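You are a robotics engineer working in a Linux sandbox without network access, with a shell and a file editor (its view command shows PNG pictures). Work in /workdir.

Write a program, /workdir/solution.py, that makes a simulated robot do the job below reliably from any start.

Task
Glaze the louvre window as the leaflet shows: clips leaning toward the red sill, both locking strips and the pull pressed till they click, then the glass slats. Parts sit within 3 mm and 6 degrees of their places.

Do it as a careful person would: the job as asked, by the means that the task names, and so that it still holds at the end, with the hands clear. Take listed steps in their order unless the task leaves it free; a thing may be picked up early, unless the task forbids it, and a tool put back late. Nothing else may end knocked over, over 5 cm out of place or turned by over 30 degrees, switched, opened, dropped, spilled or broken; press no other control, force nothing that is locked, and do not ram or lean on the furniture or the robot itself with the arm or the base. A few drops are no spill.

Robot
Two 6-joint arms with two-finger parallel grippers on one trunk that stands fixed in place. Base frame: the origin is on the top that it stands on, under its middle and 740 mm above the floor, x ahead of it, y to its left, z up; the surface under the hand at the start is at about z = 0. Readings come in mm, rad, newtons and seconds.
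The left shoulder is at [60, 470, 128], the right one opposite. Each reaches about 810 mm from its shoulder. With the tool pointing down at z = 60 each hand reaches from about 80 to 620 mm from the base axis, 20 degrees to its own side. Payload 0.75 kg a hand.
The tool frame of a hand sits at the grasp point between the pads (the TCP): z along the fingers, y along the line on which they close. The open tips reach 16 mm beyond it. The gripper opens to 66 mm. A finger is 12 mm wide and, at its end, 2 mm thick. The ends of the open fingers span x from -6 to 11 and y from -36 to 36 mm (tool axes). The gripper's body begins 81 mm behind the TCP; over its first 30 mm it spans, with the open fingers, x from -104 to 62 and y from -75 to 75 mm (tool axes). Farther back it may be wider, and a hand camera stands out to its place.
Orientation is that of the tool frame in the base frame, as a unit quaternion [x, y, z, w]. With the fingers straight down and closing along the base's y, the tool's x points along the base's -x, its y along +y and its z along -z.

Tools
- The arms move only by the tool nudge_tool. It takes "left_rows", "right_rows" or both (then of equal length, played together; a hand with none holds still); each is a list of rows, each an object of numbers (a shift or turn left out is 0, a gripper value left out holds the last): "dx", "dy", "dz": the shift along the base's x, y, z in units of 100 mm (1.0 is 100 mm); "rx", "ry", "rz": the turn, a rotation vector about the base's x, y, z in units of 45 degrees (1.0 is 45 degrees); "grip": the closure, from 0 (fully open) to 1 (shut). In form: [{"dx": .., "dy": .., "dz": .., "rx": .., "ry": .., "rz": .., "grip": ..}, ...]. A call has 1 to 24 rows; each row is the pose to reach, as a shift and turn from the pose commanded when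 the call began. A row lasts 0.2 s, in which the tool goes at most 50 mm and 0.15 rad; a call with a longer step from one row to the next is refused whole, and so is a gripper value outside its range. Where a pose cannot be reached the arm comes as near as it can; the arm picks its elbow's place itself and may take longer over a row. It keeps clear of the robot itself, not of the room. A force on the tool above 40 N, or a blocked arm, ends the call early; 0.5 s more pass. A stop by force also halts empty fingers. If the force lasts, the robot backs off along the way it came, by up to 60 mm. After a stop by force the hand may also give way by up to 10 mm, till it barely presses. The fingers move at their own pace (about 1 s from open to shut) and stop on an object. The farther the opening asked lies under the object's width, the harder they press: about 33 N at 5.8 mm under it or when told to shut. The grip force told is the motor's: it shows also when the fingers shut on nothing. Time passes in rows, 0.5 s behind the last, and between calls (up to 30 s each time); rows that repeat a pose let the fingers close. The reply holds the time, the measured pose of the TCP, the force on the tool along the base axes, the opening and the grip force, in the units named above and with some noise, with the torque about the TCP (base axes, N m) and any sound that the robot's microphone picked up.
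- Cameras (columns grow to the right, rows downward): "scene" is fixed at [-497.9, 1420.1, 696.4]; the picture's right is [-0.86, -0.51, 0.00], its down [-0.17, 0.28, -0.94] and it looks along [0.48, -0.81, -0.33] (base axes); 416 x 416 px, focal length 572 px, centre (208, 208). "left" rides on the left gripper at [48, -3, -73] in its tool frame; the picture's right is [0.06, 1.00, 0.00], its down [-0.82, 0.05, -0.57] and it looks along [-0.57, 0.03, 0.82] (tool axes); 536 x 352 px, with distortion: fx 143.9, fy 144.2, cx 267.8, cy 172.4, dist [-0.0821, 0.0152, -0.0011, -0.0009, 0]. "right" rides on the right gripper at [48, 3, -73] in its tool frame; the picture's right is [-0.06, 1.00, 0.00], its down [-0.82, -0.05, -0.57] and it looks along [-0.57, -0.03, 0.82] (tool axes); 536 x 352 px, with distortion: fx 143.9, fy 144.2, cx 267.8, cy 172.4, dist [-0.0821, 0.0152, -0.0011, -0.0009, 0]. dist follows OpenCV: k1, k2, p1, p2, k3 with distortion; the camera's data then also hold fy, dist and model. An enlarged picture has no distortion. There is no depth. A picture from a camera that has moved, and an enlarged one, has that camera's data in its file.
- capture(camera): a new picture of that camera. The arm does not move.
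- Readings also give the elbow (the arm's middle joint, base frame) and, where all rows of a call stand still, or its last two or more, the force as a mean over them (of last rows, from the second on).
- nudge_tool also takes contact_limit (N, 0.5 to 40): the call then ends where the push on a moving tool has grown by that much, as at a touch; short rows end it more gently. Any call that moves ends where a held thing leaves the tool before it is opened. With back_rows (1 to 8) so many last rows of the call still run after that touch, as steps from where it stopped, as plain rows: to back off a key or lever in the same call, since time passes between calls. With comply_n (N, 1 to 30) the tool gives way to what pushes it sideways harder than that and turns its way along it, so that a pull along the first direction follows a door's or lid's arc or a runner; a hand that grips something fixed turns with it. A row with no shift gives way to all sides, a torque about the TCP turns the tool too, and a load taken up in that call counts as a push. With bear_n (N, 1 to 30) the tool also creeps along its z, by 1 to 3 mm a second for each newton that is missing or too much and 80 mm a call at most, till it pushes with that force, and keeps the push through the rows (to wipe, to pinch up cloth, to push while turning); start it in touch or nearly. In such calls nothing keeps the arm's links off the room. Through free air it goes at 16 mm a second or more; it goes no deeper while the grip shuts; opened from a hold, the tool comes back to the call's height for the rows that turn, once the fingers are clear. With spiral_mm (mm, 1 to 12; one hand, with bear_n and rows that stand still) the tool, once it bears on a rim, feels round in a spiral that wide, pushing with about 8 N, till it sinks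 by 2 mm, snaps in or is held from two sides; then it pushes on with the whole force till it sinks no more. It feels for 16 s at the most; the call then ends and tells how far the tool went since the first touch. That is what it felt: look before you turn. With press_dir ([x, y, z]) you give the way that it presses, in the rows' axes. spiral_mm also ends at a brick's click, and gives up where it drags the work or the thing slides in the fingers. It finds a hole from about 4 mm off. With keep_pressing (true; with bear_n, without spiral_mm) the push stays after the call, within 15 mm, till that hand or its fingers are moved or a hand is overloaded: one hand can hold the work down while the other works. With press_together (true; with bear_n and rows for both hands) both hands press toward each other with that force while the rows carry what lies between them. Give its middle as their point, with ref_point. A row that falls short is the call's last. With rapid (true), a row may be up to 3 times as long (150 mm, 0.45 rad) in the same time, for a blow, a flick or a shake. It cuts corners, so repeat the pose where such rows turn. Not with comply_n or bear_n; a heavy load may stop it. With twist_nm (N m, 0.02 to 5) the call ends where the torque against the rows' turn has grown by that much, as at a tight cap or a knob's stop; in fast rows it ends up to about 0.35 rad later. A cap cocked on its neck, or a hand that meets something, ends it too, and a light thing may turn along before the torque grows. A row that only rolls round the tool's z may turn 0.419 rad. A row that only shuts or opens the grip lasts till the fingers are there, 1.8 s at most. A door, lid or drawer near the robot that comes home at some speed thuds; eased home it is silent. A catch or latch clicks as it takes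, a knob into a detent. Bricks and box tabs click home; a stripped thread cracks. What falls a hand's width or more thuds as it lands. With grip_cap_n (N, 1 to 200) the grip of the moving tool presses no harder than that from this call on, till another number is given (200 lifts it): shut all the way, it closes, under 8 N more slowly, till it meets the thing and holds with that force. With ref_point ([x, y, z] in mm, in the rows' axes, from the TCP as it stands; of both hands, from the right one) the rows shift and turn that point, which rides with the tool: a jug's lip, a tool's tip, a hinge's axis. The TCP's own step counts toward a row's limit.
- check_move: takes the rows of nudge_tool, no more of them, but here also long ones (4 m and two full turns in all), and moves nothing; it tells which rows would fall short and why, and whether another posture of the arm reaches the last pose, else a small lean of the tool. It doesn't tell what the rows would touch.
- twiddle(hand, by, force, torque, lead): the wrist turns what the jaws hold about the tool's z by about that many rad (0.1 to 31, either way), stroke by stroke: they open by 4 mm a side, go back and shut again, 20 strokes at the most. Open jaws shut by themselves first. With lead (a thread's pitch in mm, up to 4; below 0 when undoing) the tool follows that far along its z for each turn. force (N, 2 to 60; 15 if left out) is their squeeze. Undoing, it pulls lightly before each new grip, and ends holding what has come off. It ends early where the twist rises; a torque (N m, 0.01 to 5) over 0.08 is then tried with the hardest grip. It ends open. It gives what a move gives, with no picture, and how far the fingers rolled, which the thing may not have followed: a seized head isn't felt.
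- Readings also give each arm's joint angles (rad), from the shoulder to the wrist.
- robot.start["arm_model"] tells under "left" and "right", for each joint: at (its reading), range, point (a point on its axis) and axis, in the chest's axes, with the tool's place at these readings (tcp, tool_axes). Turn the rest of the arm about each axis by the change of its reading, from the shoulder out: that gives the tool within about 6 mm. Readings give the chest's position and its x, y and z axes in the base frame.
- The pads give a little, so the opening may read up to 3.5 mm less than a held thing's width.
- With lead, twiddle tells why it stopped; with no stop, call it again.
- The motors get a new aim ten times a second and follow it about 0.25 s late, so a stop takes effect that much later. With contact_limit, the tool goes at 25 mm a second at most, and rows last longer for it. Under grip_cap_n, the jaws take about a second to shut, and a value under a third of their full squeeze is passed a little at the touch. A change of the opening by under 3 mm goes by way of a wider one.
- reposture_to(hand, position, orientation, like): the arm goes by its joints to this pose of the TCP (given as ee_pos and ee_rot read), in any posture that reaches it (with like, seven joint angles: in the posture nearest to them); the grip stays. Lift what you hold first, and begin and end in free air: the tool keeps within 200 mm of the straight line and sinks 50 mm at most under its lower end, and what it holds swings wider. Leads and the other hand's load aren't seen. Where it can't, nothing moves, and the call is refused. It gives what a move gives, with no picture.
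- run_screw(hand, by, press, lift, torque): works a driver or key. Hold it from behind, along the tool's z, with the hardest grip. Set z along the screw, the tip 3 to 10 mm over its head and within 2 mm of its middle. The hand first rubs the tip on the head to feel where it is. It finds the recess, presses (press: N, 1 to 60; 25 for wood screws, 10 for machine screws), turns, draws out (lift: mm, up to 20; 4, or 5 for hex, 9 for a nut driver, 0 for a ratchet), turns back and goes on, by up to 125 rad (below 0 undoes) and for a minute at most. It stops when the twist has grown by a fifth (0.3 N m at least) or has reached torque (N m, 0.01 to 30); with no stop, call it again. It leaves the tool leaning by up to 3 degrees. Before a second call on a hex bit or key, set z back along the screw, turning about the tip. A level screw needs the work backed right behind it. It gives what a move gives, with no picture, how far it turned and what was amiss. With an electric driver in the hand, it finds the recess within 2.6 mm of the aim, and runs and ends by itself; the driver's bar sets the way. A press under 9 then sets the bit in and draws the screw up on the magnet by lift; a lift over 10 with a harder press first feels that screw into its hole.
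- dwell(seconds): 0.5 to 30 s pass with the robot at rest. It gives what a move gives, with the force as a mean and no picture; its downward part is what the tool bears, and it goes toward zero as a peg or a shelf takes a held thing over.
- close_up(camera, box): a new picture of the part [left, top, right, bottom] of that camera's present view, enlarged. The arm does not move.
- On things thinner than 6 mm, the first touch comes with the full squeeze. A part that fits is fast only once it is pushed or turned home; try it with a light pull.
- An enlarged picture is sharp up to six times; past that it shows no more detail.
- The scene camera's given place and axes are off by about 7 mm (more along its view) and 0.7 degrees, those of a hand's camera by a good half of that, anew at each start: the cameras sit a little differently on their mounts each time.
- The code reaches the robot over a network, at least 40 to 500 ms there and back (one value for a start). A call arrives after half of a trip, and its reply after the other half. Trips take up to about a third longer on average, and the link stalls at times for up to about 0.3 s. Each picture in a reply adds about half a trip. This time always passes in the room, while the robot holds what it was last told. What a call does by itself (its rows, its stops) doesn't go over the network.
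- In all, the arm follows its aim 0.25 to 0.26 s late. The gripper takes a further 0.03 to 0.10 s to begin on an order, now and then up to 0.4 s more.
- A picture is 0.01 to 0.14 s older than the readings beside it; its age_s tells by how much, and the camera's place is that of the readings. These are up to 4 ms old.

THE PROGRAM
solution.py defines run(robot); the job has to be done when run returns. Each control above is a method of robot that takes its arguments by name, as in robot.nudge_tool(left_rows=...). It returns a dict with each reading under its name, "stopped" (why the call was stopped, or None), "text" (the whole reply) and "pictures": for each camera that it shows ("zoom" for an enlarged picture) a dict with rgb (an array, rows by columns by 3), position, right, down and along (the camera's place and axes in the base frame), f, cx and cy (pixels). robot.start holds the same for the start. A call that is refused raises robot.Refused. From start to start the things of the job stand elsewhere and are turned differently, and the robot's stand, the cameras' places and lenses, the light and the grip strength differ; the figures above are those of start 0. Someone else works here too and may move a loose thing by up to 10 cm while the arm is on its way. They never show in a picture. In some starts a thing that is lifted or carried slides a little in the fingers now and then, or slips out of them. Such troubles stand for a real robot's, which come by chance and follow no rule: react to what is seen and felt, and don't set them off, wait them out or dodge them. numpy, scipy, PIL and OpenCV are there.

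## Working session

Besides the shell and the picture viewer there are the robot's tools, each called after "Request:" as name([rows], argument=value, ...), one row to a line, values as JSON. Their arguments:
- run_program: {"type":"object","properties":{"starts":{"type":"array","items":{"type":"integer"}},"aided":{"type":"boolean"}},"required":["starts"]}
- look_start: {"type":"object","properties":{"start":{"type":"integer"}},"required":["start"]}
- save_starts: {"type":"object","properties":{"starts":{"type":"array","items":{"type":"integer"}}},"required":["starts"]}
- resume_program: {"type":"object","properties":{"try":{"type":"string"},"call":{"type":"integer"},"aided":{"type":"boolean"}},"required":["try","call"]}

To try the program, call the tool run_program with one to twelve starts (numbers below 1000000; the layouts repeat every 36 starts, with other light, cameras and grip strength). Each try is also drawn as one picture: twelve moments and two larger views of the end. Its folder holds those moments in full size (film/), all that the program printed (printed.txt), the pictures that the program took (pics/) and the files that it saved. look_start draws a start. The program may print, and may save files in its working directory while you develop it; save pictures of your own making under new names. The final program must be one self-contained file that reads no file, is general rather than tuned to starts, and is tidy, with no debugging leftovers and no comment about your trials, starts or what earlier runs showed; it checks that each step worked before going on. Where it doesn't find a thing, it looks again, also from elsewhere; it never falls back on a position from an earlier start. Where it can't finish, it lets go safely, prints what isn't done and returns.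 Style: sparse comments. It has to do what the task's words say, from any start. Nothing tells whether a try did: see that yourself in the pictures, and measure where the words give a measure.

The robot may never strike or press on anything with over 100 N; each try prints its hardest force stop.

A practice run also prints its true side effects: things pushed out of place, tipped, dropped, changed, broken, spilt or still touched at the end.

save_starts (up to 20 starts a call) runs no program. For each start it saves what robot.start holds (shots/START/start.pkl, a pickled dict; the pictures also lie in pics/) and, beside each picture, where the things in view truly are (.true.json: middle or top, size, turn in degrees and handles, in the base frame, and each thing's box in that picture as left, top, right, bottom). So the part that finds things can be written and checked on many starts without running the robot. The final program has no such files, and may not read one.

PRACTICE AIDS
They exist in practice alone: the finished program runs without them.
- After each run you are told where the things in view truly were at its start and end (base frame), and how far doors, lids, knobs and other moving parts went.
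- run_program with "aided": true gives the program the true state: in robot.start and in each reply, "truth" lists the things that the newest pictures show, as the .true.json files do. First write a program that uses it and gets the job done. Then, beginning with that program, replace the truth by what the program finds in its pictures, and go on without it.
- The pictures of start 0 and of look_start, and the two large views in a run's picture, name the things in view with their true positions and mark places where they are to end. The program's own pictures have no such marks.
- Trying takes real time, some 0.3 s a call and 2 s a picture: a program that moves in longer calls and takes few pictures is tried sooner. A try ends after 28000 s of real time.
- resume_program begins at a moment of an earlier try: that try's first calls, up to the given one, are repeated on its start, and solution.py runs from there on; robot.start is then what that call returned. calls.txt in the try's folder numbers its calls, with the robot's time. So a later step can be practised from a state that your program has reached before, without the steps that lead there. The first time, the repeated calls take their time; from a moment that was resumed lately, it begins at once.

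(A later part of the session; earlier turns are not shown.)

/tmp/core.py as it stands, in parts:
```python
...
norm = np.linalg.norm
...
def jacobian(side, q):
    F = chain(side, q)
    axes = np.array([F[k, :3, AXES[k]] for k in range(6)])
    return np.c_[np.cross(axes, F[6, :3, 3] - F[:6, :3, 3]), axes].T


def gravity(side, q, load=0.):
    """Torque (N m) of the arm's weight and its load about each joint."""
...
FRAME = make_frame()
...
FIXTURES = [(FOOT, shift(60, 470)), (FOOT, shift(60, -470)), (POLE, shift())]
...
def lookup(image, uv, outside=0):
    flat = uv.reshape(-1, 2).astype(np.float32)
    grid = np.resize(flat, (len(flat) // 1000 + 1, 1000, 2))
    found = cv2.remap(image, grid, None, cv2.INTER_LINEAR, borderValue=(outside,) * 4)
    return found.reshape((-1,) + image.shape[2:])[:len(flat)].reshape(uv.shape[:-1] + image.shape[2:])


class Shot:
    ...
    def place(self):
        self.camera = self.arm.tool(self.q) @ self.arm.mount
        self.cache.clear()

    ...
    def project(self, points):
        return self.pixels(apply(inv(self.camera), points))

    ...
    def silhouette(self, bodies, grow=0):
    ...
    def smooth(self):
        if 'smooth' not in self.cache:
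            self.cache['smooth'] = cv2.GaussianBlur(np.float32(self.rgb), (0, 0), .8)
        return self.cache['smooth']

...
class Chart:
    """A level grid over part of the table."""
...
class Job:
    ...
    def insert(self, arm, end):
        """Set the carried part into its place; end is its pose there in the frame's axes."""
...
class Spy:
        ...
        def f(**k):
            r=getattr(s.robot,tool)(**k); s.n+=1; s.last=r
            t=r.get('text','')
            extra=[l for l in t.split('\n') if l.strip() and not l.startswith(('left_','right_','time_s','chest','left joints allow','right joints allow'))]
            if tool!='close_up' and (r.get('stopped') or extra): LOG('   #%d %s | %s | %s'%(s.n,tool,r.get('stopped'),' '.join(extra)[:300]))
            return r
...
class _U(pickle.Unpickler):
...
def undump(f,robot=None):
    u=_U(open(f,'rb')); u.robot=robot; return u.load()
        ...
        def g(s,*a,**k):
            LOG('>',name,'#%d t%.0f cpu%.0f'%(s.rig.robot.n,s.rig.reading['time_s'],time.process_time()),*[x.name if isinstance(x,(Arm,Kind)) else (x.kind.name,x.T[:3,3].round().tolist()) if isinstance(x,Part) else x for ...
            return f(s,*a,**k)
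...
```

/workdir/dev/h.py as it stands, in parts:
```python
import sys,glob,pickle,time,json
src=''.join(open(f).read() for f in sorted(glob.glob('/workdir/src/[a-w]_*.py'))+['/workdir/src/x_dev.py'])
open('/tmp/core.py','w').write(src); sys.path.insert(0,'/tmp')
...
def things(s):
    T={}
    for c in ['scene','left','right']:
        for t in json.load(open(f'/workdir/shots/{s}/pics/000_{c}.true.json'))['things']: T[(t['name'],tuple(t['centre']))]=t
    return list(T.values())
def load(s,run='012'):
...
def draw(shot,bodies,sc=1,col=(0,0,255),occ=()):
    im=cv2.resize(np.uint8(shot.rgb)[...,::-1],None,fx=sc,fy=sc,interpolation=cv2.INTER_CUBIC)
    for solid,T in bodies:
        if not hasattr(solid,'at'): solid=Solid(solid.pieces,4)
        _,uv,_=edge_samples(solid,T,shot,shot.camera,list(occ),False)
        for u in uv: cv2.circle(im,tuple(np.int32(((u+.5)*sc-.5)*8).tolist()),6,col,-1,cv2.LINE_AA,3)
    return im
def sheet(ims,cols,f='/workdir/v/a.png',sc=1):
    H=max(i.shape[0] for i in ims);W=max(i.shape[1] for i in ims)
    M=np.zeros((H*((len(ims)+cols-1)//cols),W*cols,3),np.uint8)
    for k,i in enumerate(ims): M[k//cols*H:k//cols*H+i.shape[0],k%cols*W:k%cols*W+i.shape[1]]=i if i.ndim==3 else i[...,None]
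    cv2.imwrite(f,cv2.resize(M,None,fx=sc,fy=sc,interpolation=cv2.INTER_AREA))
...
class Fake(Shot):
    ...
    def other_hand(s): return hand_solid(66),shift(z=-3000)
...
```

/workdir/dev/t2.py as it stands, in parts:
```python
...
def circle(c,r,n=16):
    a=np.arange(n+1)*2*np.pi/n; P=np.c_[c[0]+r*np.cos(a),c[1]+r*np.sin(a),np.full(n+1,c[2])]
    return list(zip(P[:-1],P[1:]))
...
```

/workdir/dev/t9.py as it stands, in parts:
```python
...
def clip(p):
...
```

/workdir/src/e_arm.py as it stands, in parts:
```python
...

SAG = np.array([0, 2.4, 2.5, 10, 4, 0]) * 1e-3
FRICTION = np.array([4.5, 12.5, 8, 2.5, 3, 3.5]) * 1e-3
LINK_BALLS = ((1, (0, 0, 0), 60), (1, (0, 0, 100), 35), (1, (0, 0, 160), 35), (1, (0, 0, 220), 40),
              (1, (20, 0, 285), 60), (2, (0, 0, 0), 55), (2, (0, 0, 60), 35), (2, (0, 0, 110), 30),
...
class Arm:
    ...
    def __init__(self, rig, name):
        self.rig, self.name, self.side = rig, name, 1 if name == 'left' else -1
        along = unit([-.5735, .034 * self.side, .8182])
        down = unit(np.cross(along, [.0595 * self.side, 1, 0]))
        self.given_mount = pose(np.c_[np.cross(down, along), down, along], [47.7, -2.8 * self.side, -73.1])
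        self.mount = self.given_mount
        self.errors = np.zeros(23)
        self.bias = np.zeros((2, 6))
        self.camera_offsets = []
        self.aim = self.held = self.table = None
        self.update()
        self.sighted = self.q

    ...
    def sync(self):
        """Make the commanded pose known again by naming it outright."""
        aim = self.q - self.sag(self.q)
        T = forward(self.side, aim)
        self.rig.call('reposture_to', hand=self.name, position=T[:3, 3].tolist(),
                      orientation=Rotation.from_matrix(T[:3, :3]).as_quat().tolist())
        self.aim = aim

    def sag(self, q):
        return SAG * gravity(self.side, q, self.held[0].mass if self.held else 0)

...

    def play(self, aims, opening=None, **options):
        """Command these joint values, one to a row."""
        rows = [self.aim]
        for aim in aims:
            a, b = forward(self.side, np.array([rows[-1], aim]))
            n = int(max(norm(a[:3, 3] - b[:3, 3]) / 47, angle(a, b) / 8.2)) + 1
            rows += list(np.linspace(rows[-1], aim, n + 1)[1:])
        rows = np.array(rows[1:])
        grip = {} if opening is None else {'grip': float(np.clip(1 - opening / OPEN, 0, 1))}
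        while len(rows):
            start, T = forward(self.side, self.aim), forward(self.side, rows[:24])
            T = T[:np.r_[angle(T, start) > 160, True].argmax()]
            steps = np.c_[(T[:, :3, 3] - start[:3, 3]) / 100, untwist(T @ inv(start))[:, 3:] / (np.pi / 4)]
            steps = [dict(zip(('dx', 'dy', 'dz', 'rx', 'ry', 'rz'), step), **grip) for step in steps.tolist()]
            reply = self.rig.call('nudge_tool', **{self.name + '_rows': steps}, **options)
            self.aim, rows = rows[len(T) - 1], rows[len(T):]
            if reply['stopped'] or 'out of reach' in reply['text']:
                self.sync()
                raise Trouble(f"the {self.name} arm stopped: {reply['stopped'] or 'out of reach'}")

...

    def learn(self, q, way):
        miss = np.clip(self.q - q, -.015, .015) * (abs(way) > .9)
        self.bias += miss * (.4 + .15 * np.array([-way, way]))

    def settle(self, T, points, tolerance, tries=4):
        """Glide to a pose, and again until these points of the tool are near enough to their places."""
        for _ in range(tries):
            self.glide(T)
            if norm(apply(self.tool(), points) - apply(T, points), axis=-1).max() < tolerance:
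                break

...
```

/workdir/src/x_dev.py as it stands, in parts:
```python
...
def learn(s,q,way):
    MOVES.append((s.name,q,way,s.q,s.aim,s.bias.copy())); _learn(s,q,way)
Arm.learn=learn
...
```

View /workdir/v/a.png

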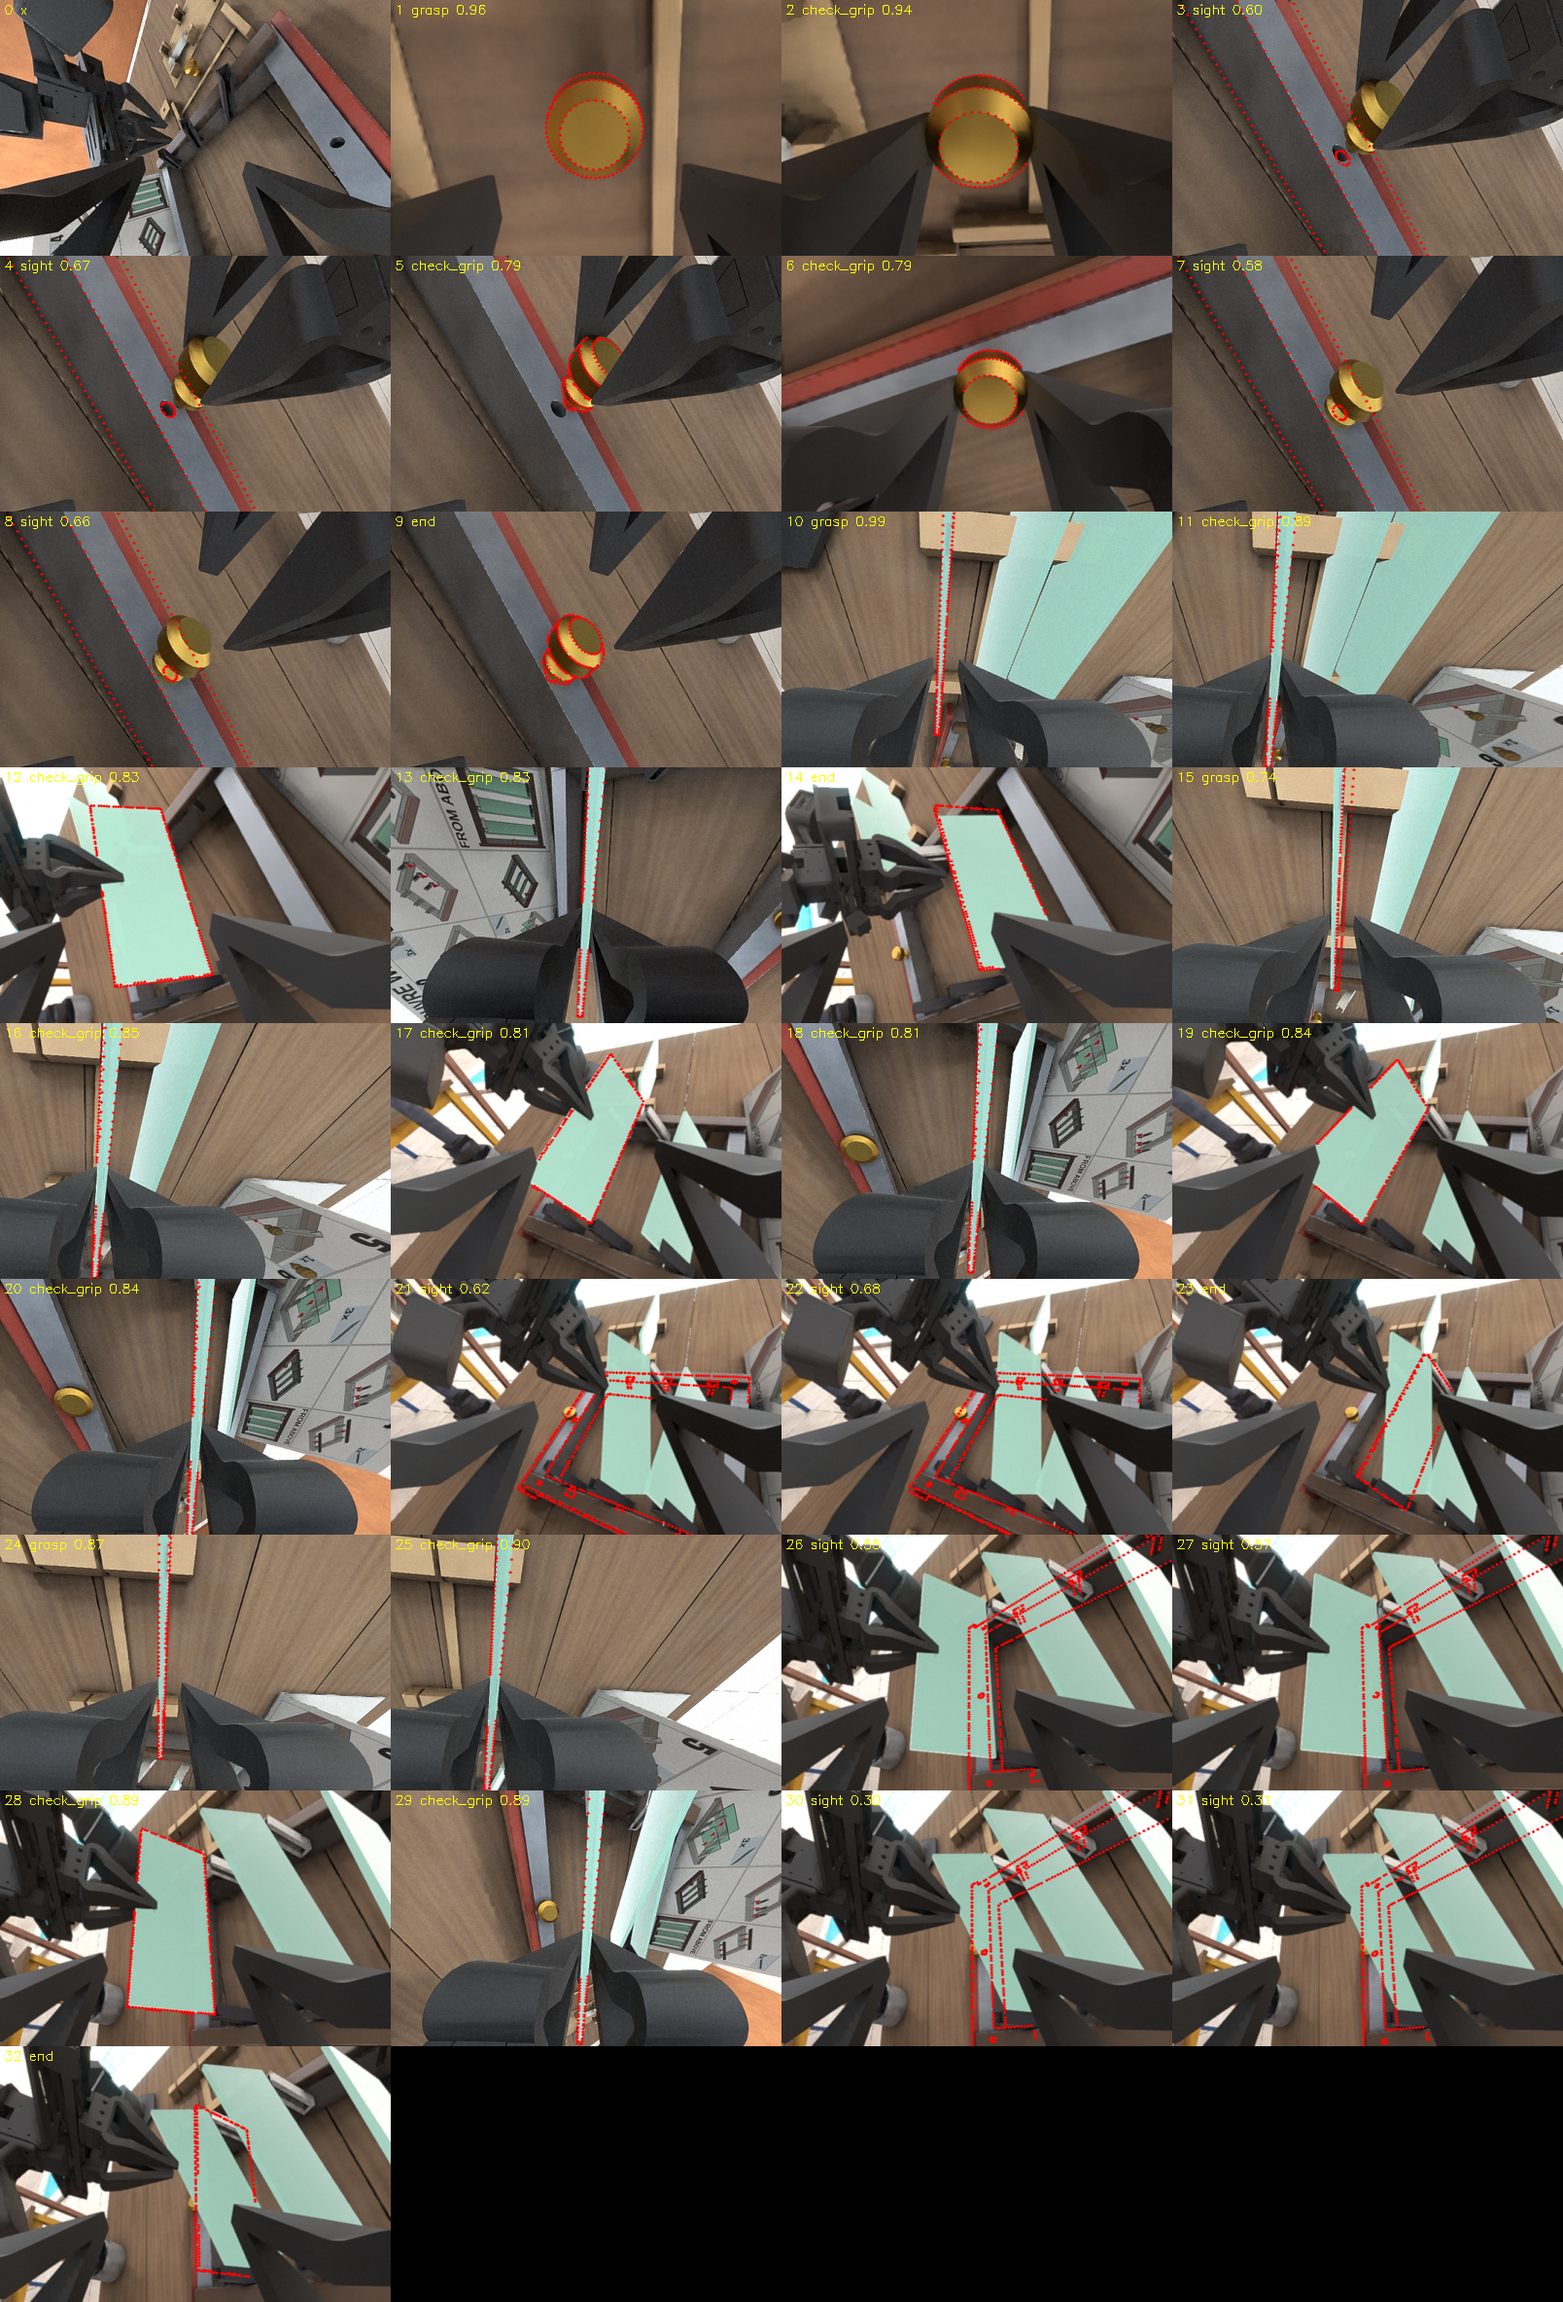

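```bash
cd /workdir; ls runs/020_start0 runs/020_start0/film | head -40
```

```text
runs/020_start0:
calls.txt
done10.pkl
done11.pkl
done8.pkl
done9.pkl
film
film.png
held10.pkl
held11.pkl
held8.pkl
held9.pkl
in8.pkl
log.txt
moves.pkl
pics
pics.pkl
printed.txt
solution.py

runs/020_start0/film:
00_678s.png
01_714s.png
02_714s.png
03_756s.png
04_756s.png
05_795s.png
06_795s.png
07_840s.png
08_840s.png
09_885s.png
10_885s.png
11_908s.png
```

```bash
cd /workdir/dev; cat > q2.py <<'E'
from h import *
P=undump('/workdir/runs/020_start0/pics.pkl')
ims=[draw(P[i][1],b,1.5) for i,b in ((19,[]),(23,[]),(28,[]),(32,[]))]
sheet(ims,2)
E
OMP_NUM_THREADS=1 python3 q2.py; python3 -c "
from PIL import Image; print(Image.open('/workdir/runs/020_start0/film.png').size)"
```

```text
(1280, 1000)
```

View /workdir/v/a.png

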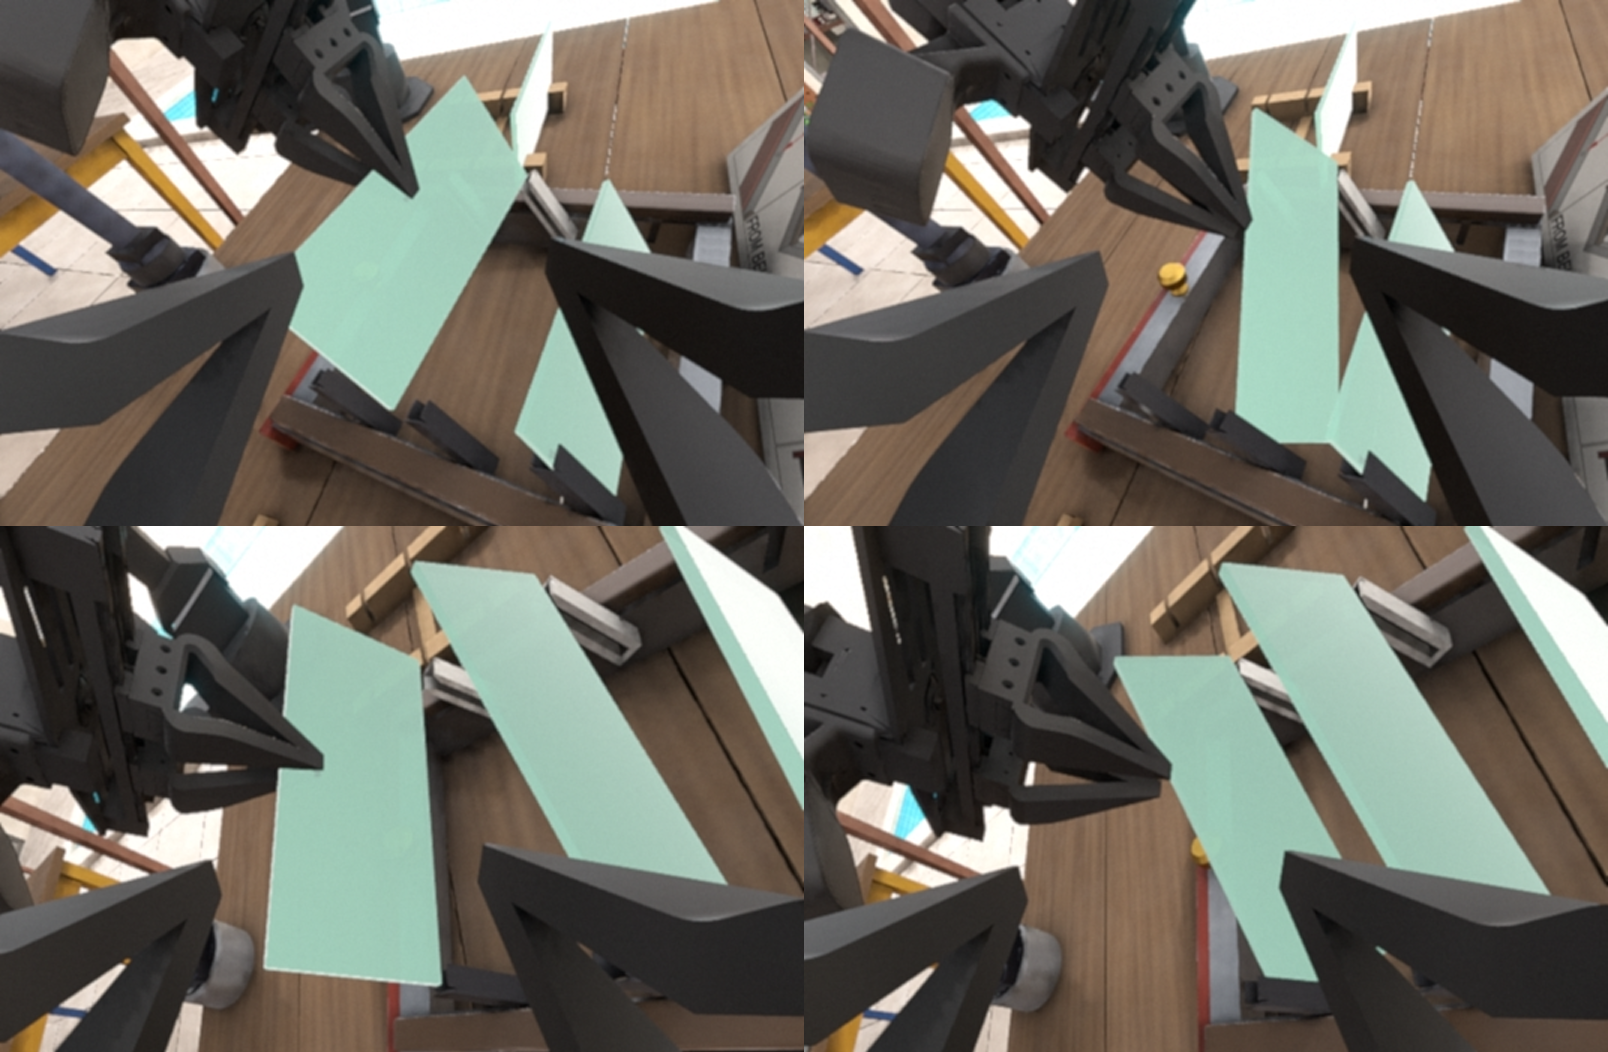

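View /workdir/runs/020_start0/film.png

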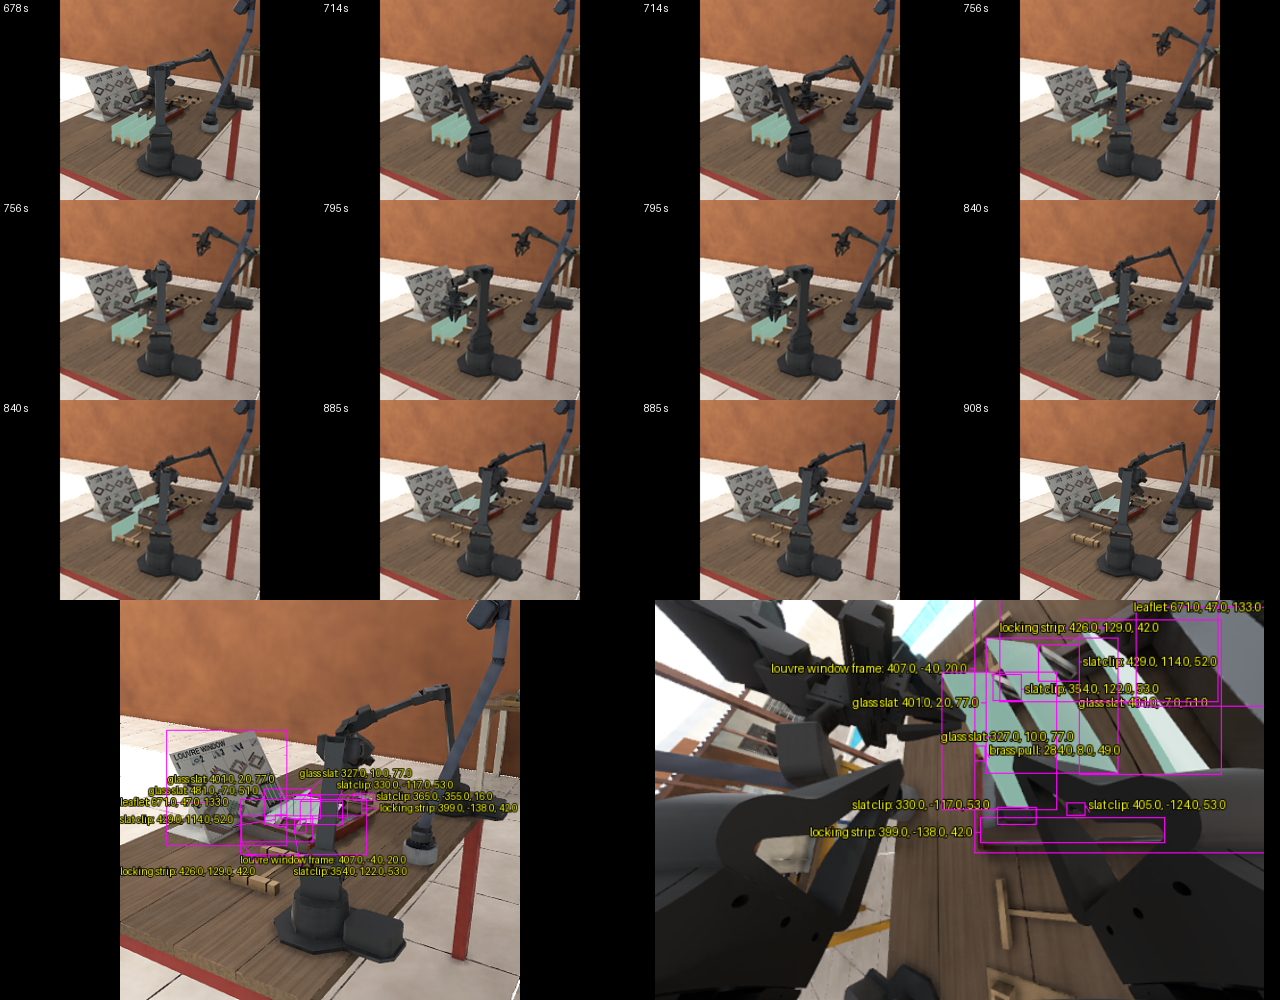

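```bash
cd /workdir/dev; cat > q3.py <<'E'
from h import *
M=[]
for r in ('015','016','017','018','020'):
    try: M+=undump(f'/workdir/runs/{r}_start0/moves.pkl')
    except Exception as e: print(r,e)
print(len(M))
import itertools
ims=[]
for j in range(6):
  for name in ('left','right'):
    m=[x for x in M if x[0]==name]; side=1 if name=='left' else -1
    q=np.array([x[3] for x in m]); way=np.array([x[2] for x in m]); aim=np.array([x[4] for x in m]); g=gravity(side,q)
    e=(q-aim)[:,j]*1000; w=way[:,j]; k=abs(w)>.99
    im=np.full((260,330,3),255,np.uint8); X=g[:,j] if j not in(0,5) else q[:,j]
    lo,hi=X.min(),X.max()+1e-6; R=50 if j in(1,2) else 20
    cv2.line(im,(0,130),(330,130),(200,200,200))
    for x,y,ww in zip(X,e,w): cv2.circle(im,(int(10+310*(x-lo)/(hi-lo)),int(130-y*125/R)),2,(0,0,255) if ww>.99 else (255,0,0) if ww<-.99 else (0,180,0),-1)
    cv2.putText(im,f'{name} j{j} x {lo:.1f}..{hi:.1f} y+-{R}',(4,14),0,.45,(0,0,0)); ims.append(im)
    A=np.c_[np.ones(len(e)),g[:,j],w,w*abs(g[:,j])][k]; c=np.linalg.lstsq(A,e[k],rcond=None)[0]
    print(name,j,k.sum(),c,'res %.1f'%np.std(e[k]-A@c),'mad %.1f'%(1.48*np.median(abs(e[k]-A@c))))
sheet(ims,4)
E
OMP_NUM_THREADS=1 python3 q3.py
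```

```text
016 [Errno 2] No such file or directory: '/workdir/runs/016_start0/moves.pkl'
242
left 0 83 [ 1.1   0.   -5.73  0.  ] res 2.3 mad 2.3
right 0 86 [-1.52  0.   -6.02  0.  ] res 12.5 mad 3.4
left 1 113 [ 1.06  2.69 -2.31 -1.32] res 3.5 mad 2.9
right 1 95 [-1.88  2.93 -3.85 -1.09] res 4.7 mad 2.6
left 2 113 [-6.92  4.76  0.11 -2.02] res 5.2 mad 4.5
right 2 101 [-24.68   9.44 -19.16   2.71] res 8.3 mad 4.9
left 3 111 [-1.37 10.16 -2.71 -2.41] res 4.7 mad 3.1
right 3 95 [ 3.46 13.1  -3.31 -3.6 ] res 16.8 mad 5.3
left 4 120 [-0.95  4.21 -1.25 -2.66] res 4.0 mad 4.3
right 4 100 [-0.17  3.06 -3.14  6.54] res 8.0 mad 3.7
left 5 109 [ 1.73 29.02 -5.3  31.68] res 5.4 mad 4.0
right 5 96 [ 0.51 -9.67 -6.64  9.89] res 8.1 mad 3.9
```

View /workdir/v/a.png

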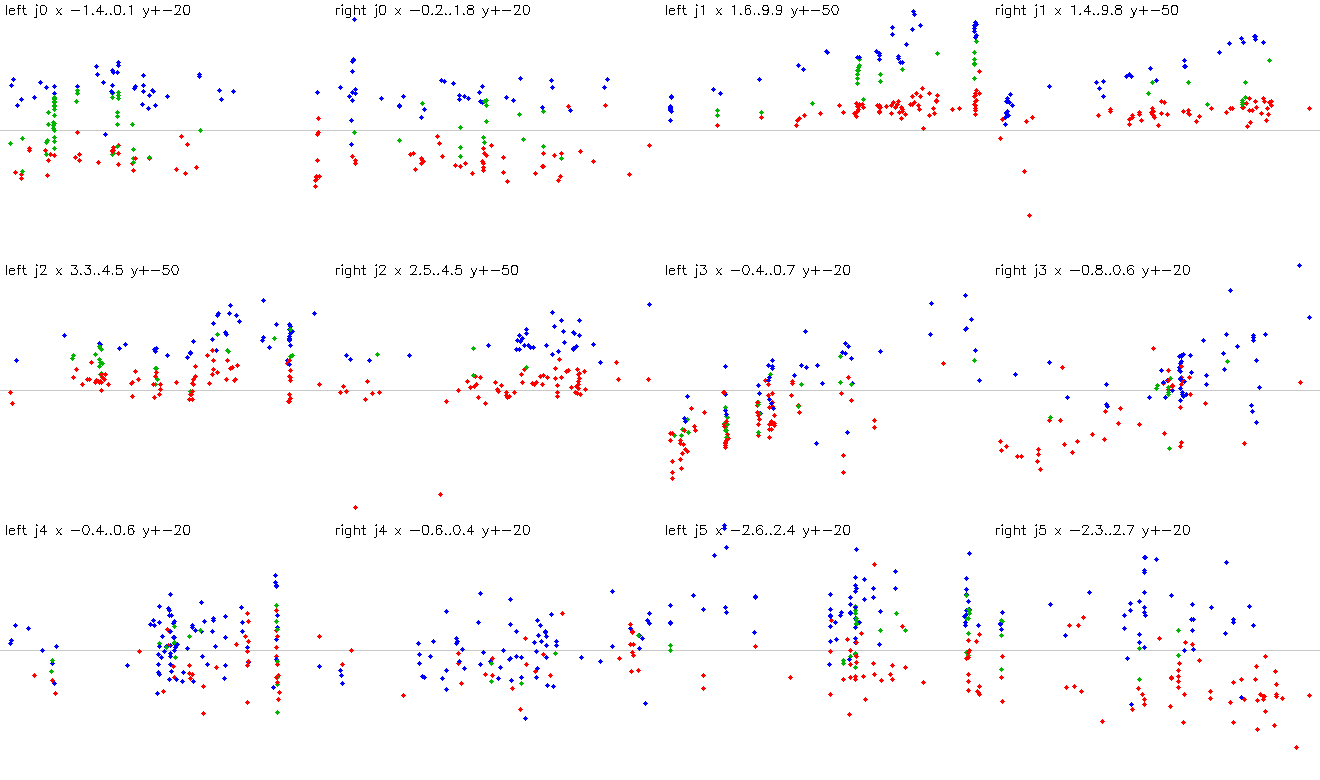

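```bash
cd /workdir/dev; cat > q4.py <<'E'
from h import *
M=[]
for r in ('015','017','018','020'):
    m=undump(f'/workdir/runs/{r}_start0/moves.pkl')
    M+=[x for x in m]
LAG=np.array([(0,0,-5.7,0),(0,2.8,-3,-1.2),(0,2.9,-2,-1.3),(0,11,-2.7,-2.5),(0,4,-1.7,-2.5),(0,0,-5.3,0)])
SD=np.array([(1,0,1.5,0),(1.5,.4,1.5,.3),(2,.6,2,.4),(1,2,1,1),(1,1.5,1,1),(1,0,1.5,0)])
def run(drift,R):
  old=[];new=[]
  for name in ('left','right'):
    side=1 if name=='left' else -1; lag=LAG.copy(); P=SD[:,:,None]**2*np.eye(4)
    for _,tq,way,q,aim,_ in [x for x in M if x[0]==name]:
        g=gravity(side,q); f=np.stack([np.ones(6),g,way,way*abs(g)],-1); inn=(q-aim)*1e3-(f*lag).sum(1)
        J=jacobian(side,q)[:3]
        if (abs(way[:3])>.99).all(): old.append(J@(q-tq)); new.append(J@inn/1e3)
        P=P+drift*SD[:,:,None]**2*np.eye(4)
        c=(P@f[...,None])[...,0]; K=c/((c*f).sum(1)+R)[:,None]*((abs(way)>.99)&(abs(inn)<20))[:,None]
        lag=lag+K*inn[:,None]; P=P-K[:,:,None]*c[:,None]
  old,new=np.array(old),np.array(new)
  print(drift,R,len(old),'old',np.median(abs(old),0)*1.48,np.percentile(norm(old[:,:2],axis=1),90),'new',np.median(abs(new),0)*1.48,np.percentile(norm(new[:,:2],axis=1),90),np.percentile(abs(new[:,2]),90))
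for d in (0,.01,.05,.2): run(d,10)
run(.02,1e6)
E
OMP_NUM_THREADS=1 python3 q4.py; python3 - <<'E'
import sys; sys.path.insert(0,'/workdir/dev')
from h import *
for s in range(36):
    T=things(s); f=lambda n:[t for t in T if n in t['name']]
    print(s,'|'.join(' '.join('%s%d,%d,%d@%d%s'%(n[0].upper() if i==0 else '',*t['centre'],t['yaw'],'t%d'%t['tilt'] if t['tilt'] else '') for i,t in enumerate(f(n)[1:2] if n=='glass' else f(n))) for n in ('frame','leaflet','glass','strip','pull')))
E
```

```text
0 10 150 old [1.08 0.75 1.71] 2.6046152918049863 new [0.77 0.69 1.2 ] 1.7237033827316501 2.9330211657086513
0.01 10 150 old [1.08 0.75 1.71] 2.6046152918049863 new [0.84 0.62 1.1 ] 1.8420769097855865 2.5203679895209774
0.05 10 150 old [1.08 0.75 1.71] 2.6046152918049863 new [0.91 0.72 1.14] 1.8578428210929872 2.5816430153838157
0.2 10 150 old [1.08 0.75 1.71] 2.6046152918049863 new [0.99 0.85 1.27] 2.050768999093514 2.5967923116200824
0.02 1000000.0 150 old [1.08 0.75 1.71] 2.6046152918049863 new [1.09 0.79 1.32] 1.9772630485836689 2.7643547894693588
0 F398,3,20@-96|L671,47,133@-90|G315,315,51@-90|S355,-208,16@-90 503,-496,10@-92|P355,-257,18@30
1 F278,143,20@-89|L626,172,133@-90|G265,465,51@-90|S305,-58,16@-90 305,-112,16@-90|P469,16,18@-87
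2 F319,74,20@179|L678,187,133@-90|G315,415,51@-90|S355,-108,16@-90 390,-191,15@-91|P279,-341,21@-111
3 F397,112,20@-95|L674,88,133@-92|G315,415,51@-90|S416,-105,15@-89t2 355,-162,16@-90|P545,-239,18@82
4 F385,167,20@-180|L678,143,133@-93|G315,465,51@-90|S355,-58,16@-90 355,-112,16@-90|P508,-14,18@-171
5 F370,151,20@87|L641,159,133@-89|G265,465,51@-90|S305,-58,16@-90 400,-108,16@-88t3|P340,-356,18@57
6 F356,185,20@180|L659,136,133@-86|G315,465,51@-90|S355,-58,16@-90 592,-220,10@109|P459,-311,18@-75
7 F385,2,20@-95|L676,-65,133@-85|G315,315,51@-90|S355,-208,16@-90 253,-279,16@-93t3|P334,-451,18@102
8 F343,99,20@-91|L685,146,133@-89|G315,415,51@-90|S355,-108,16@-90 355,-162,16@-90|P520,-392,18@-173
9 F262,99,20@-178|L579,179,133@-97|G315,415,51@-90|S355,-108,16@-90 355,-162,16@-90|P398,-380,18@-55
10 F371,-25,20@179|L687,-97,133@-88|G315,315,51@-90|S355,-208,16@-90 355,-262,16@-90|P71,-228,18@-102
11 F396,-88,20@-89||G315,215,51@-90|S355,-308,16@-90 355,-362,16@-90|P628,-380,18@-161
12 F347,85,20@0|L673,204,133@-84|G315,415,51@-90|S261,-97,16@-92 361,-206,14@81t11|P145,-342,18@-152
13 F353,104,20@-87|L642,-34,133@-97|G315,415,51@-90|S355,-108,16@-90 355,-162,16@-90|P376,-392,18@-161
14 F400,73,20@-176|L693,93,133@-90|G315,415,51@-90|S355,-108,16@-90 355,-162,16@-90|P371,-209,18@5
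15 F289,124,20@-90|L640,202,133@-86|G315,415,51@-90|S311,-54,10@95t180 355,-162,16@-90|P536,-268,18@-115
16 F381,87,20@-87|L666,174,133@-86|G315,415,51@-90|S355,-108,16@-90 578,-172,13@87t1|P409,-437,18@36
17 F341,106,20@-87|L674,78,133@-90|G315,415,51@-90|S538,88,10@5 355,-162,16@-90|P490,-340,18@-120
18 F264,139,20@5|L624,221,133@-96|G265,465,51@-90|S305,-58,16@-90 305,-112,16@-90|P508,-109,18@71
19 F320,172,20@-88|L613,141,133@-95|G315,465,51@-90|S145,-312,10@72 355,-112,16@-90|P222,-213,13@134t90
20 F399,91,20@-89|L679,81,133@-90|G315,415,51@-90|S355,-108,16@-90 151,173,10@-150|P542,-169,18@28
21 F379,85,20@-89|L667,159,133@-91|G315,415,51@-90|S355,-108,16@-90 355,-162,16@-90|P602,-140,18@130
22 F375,125,20@-178|L688,133,133@-90|G315,415,51@-90|S193,-103,14@93t2 355,-162,16@-90|P296,-404,18@-96
23 F264,140,20@-175|L566,223,133@-86|G265,465,51@-90|S305,-58,16@-90 442,-97,14@-90t2|P262,-126,18@-142
24 F334,149,20@-86|L615,168,133@-90|G265,465,51@-90|S305,-58,16@-90 305,-112,16@-90|P286,-207,21@147
25 F292,146,20@-87|L622,254,133@-97|G315,465,51@-90|S355,-58,16@-90 355,-112,16@-90|P598,-224,18@-68
26 F374,106,20@170|L689,154,133@-90|G315,415,51@-90|S355,-108,16@-90 355,-162,16@-90|P480,-259,18@-172
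27 F353,87,20@-92|L665,21,133@-99|G315,415,51@-90|S355,-108,16@-90 355,-162,16@-90|P395,-298,21@-142t180
28 F346,102,20@1|L684,65,133@-92|G315,415,51@-90|S355,-108,16@-90 355,-162,16@-90|P302,-411,18@-27
29 F375,101,20@-96|L670,89,133@-89|G315,415,51@-90|S97,-200,10@-154 355,-162,16@-90|P580,-169,18@53
30 F301,114,20@-85|L685,109,133@-89|G315,415,51@-90|S220,-111,15@90t2 355,-162,16@-90|P454,-406,18@92
31 F361,96,20@-90|L665,208,133@-88|G315,415,51@-90|S355,-108,16@-90 355,-162,16@-90|P276,-372,18@110
32 F357,153,20@-95|L681,233,133@-90|G315,465,51@-90|S355,-58,16@-90 500,-115,14@91t2|
33 F402,12,20@-90|L693,2,133@-89|G315,315,51@-90|S398,-200,16@-86 345,-502,10@-80|P578,-333,18@-40
34 F331,108,20@-86|L692,74,133@-89|G315,415,51@-90|S355,-108,16@-90 355,-162,16@-90|P529,-38,18@-89
35 F389,4,20@-83|L688,26,133@-92|G315,315,51@-90|S99,-199,10@-26 355,-262,16@-90|P230,-202,18@-10
```

```bash
cd /workdir; python3 - <<'E'
s=open('src/e_arm.py').read()
s=s.replace('''SAG = np.array([0, 2.4, 2.5, 10, 4, 0]) * 1e-3
FRICTION = np.array([4.5, 12.5, 8, 2.5, 3, 3.5]) * 1e-3
''','''# How far a joint trails its command: fixed, by its load, by friction, and by friction under load.
LAG = np.array([(0, 0, -5.7, 0), (0, 2.8, -3, -1.2), (0, 2.9, -2, -1.3),
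                (0, 11, -2.7, -2.5), (0, 4, -1.7, -2.5), (0, 0, -5.3, 0)]) * 1e-3
LAG_DOUBT = np.array([(1, 0, 1.5, 0), (1.5, .4, 1.5, .3), (2, .6, 2, .4),
                      (1, 2, 1, 1), (1, 1.5, 1, 1), (1, 0, 1.5, 0)])[..., None] ** 2 * np.eye(4) * 1e-6
''')
s=s.replace("        self.bias = np.zeros((2, 6))\n","        self.lag, self.lag_doubt = LAG, LAG_DOUBT\n")
s=s.replace("aim = self.q - self.sag(self.q)","aim = self.aim_for(self.q, np.zeros(6))")
a=s.index("    def sag(self, q):"); b=s.index("    def play(")
s=s[:a]+'''    def loads(self, q, way):
        torque = gravity(self.side, q, self.held[0].mass if self.held else 0)
        return np.stack(np.broadcast_arrays(1., torque, way, way * abs(torque)), -1)

    def aim_for(self, q, way):
        """Command that makes up for sag and for friction in joints that move this way."""
        return q - (self.loads(q, way) * self.lag).sum(-1)

'''+s[b:]
a=s.index("    def learn(self"); b=s.index("    def settle(")
s=s[:a]+'''    def learn(self, q, way):
        miss, loads = self.q - q, self.loads(q, way)
        cross = (self.lag_doubt @ loads[..., None])[..., 0]
        gain = cross * ((abs(way) > .99) * (abs(miss) < .02) / ((cross * loads).sum(1) + 1e-5))[:, None]
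        self.lag = self.lag + gain * miss[:, None]
        self.lag_doubt = self.lag_doubt - gain[:, :, None] * cross[:, None] + .005 * LAG_DOUBT

'''+s[b:]
open('src/e_arm.py','w').write(s)
s=open('src/x_dev.py').read()
s=s.replace("s.aim,s.bias.copy())","s.aim,s.held and s.held[0].mass)")
open('src/x_dev.py','w').write(s)
E
cd dev; cat > q5.py <<'E'
from h import *
ims=[]
for s in map(int,sys.argv[1:]):
    rig,shots=pickle.load(open(f'/tmp/cal{s}.pkl','rb'))
    for sh in shots: sh.place()
    ch=Chart((-40,760),(-680,640),2.)
    pts=np.dstack([ch.xy,np.full(ch.xy.shape[:2],14)])
    V=[];W=[]
    for sh in shots:
        uv=sh.project(pts.reshape(-1,3)).reshape(ch.xy.shape)
        free=sh.free()*~sh.silhouette([(FRAME,rig.frame),sh.other_hand()]+FIXTURES)
        ray=sh.camera[:3,3]-pts; d=norm(ray,axis=-1)
        w=lookup(np.float32(free),uv)*(ray[...,2]/d)**6*(ray[...,2]/d>.4)
        V.append(lookup(np.log(sh.smooth()+3)-np.float32(np.log(sh.arm.table+3)),uv)); W.append(w)
    V,W=np.array(V),np.array(W)
    m=(V*W[...,None]).sum(0)/np.maximum(W.sum(0),1e-6)[...,None]
    im=np.uint8(np.clip(np.exp(m)*[120,100,80],0,255))[...,::-1]
    im[W.sum(0)<1e-4]=0
    cnt=(W>0).sum(0); im[cnt==1]=im[cnt==1]*[1.5,1,.7]//1.5
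    ims.append(im[::-1])
sheet(ims,4)
E
OMP_NUM_THREADS=1 python3 q5.py 0 1 5 6 15 19 27 29
```

```text
(no output)
```

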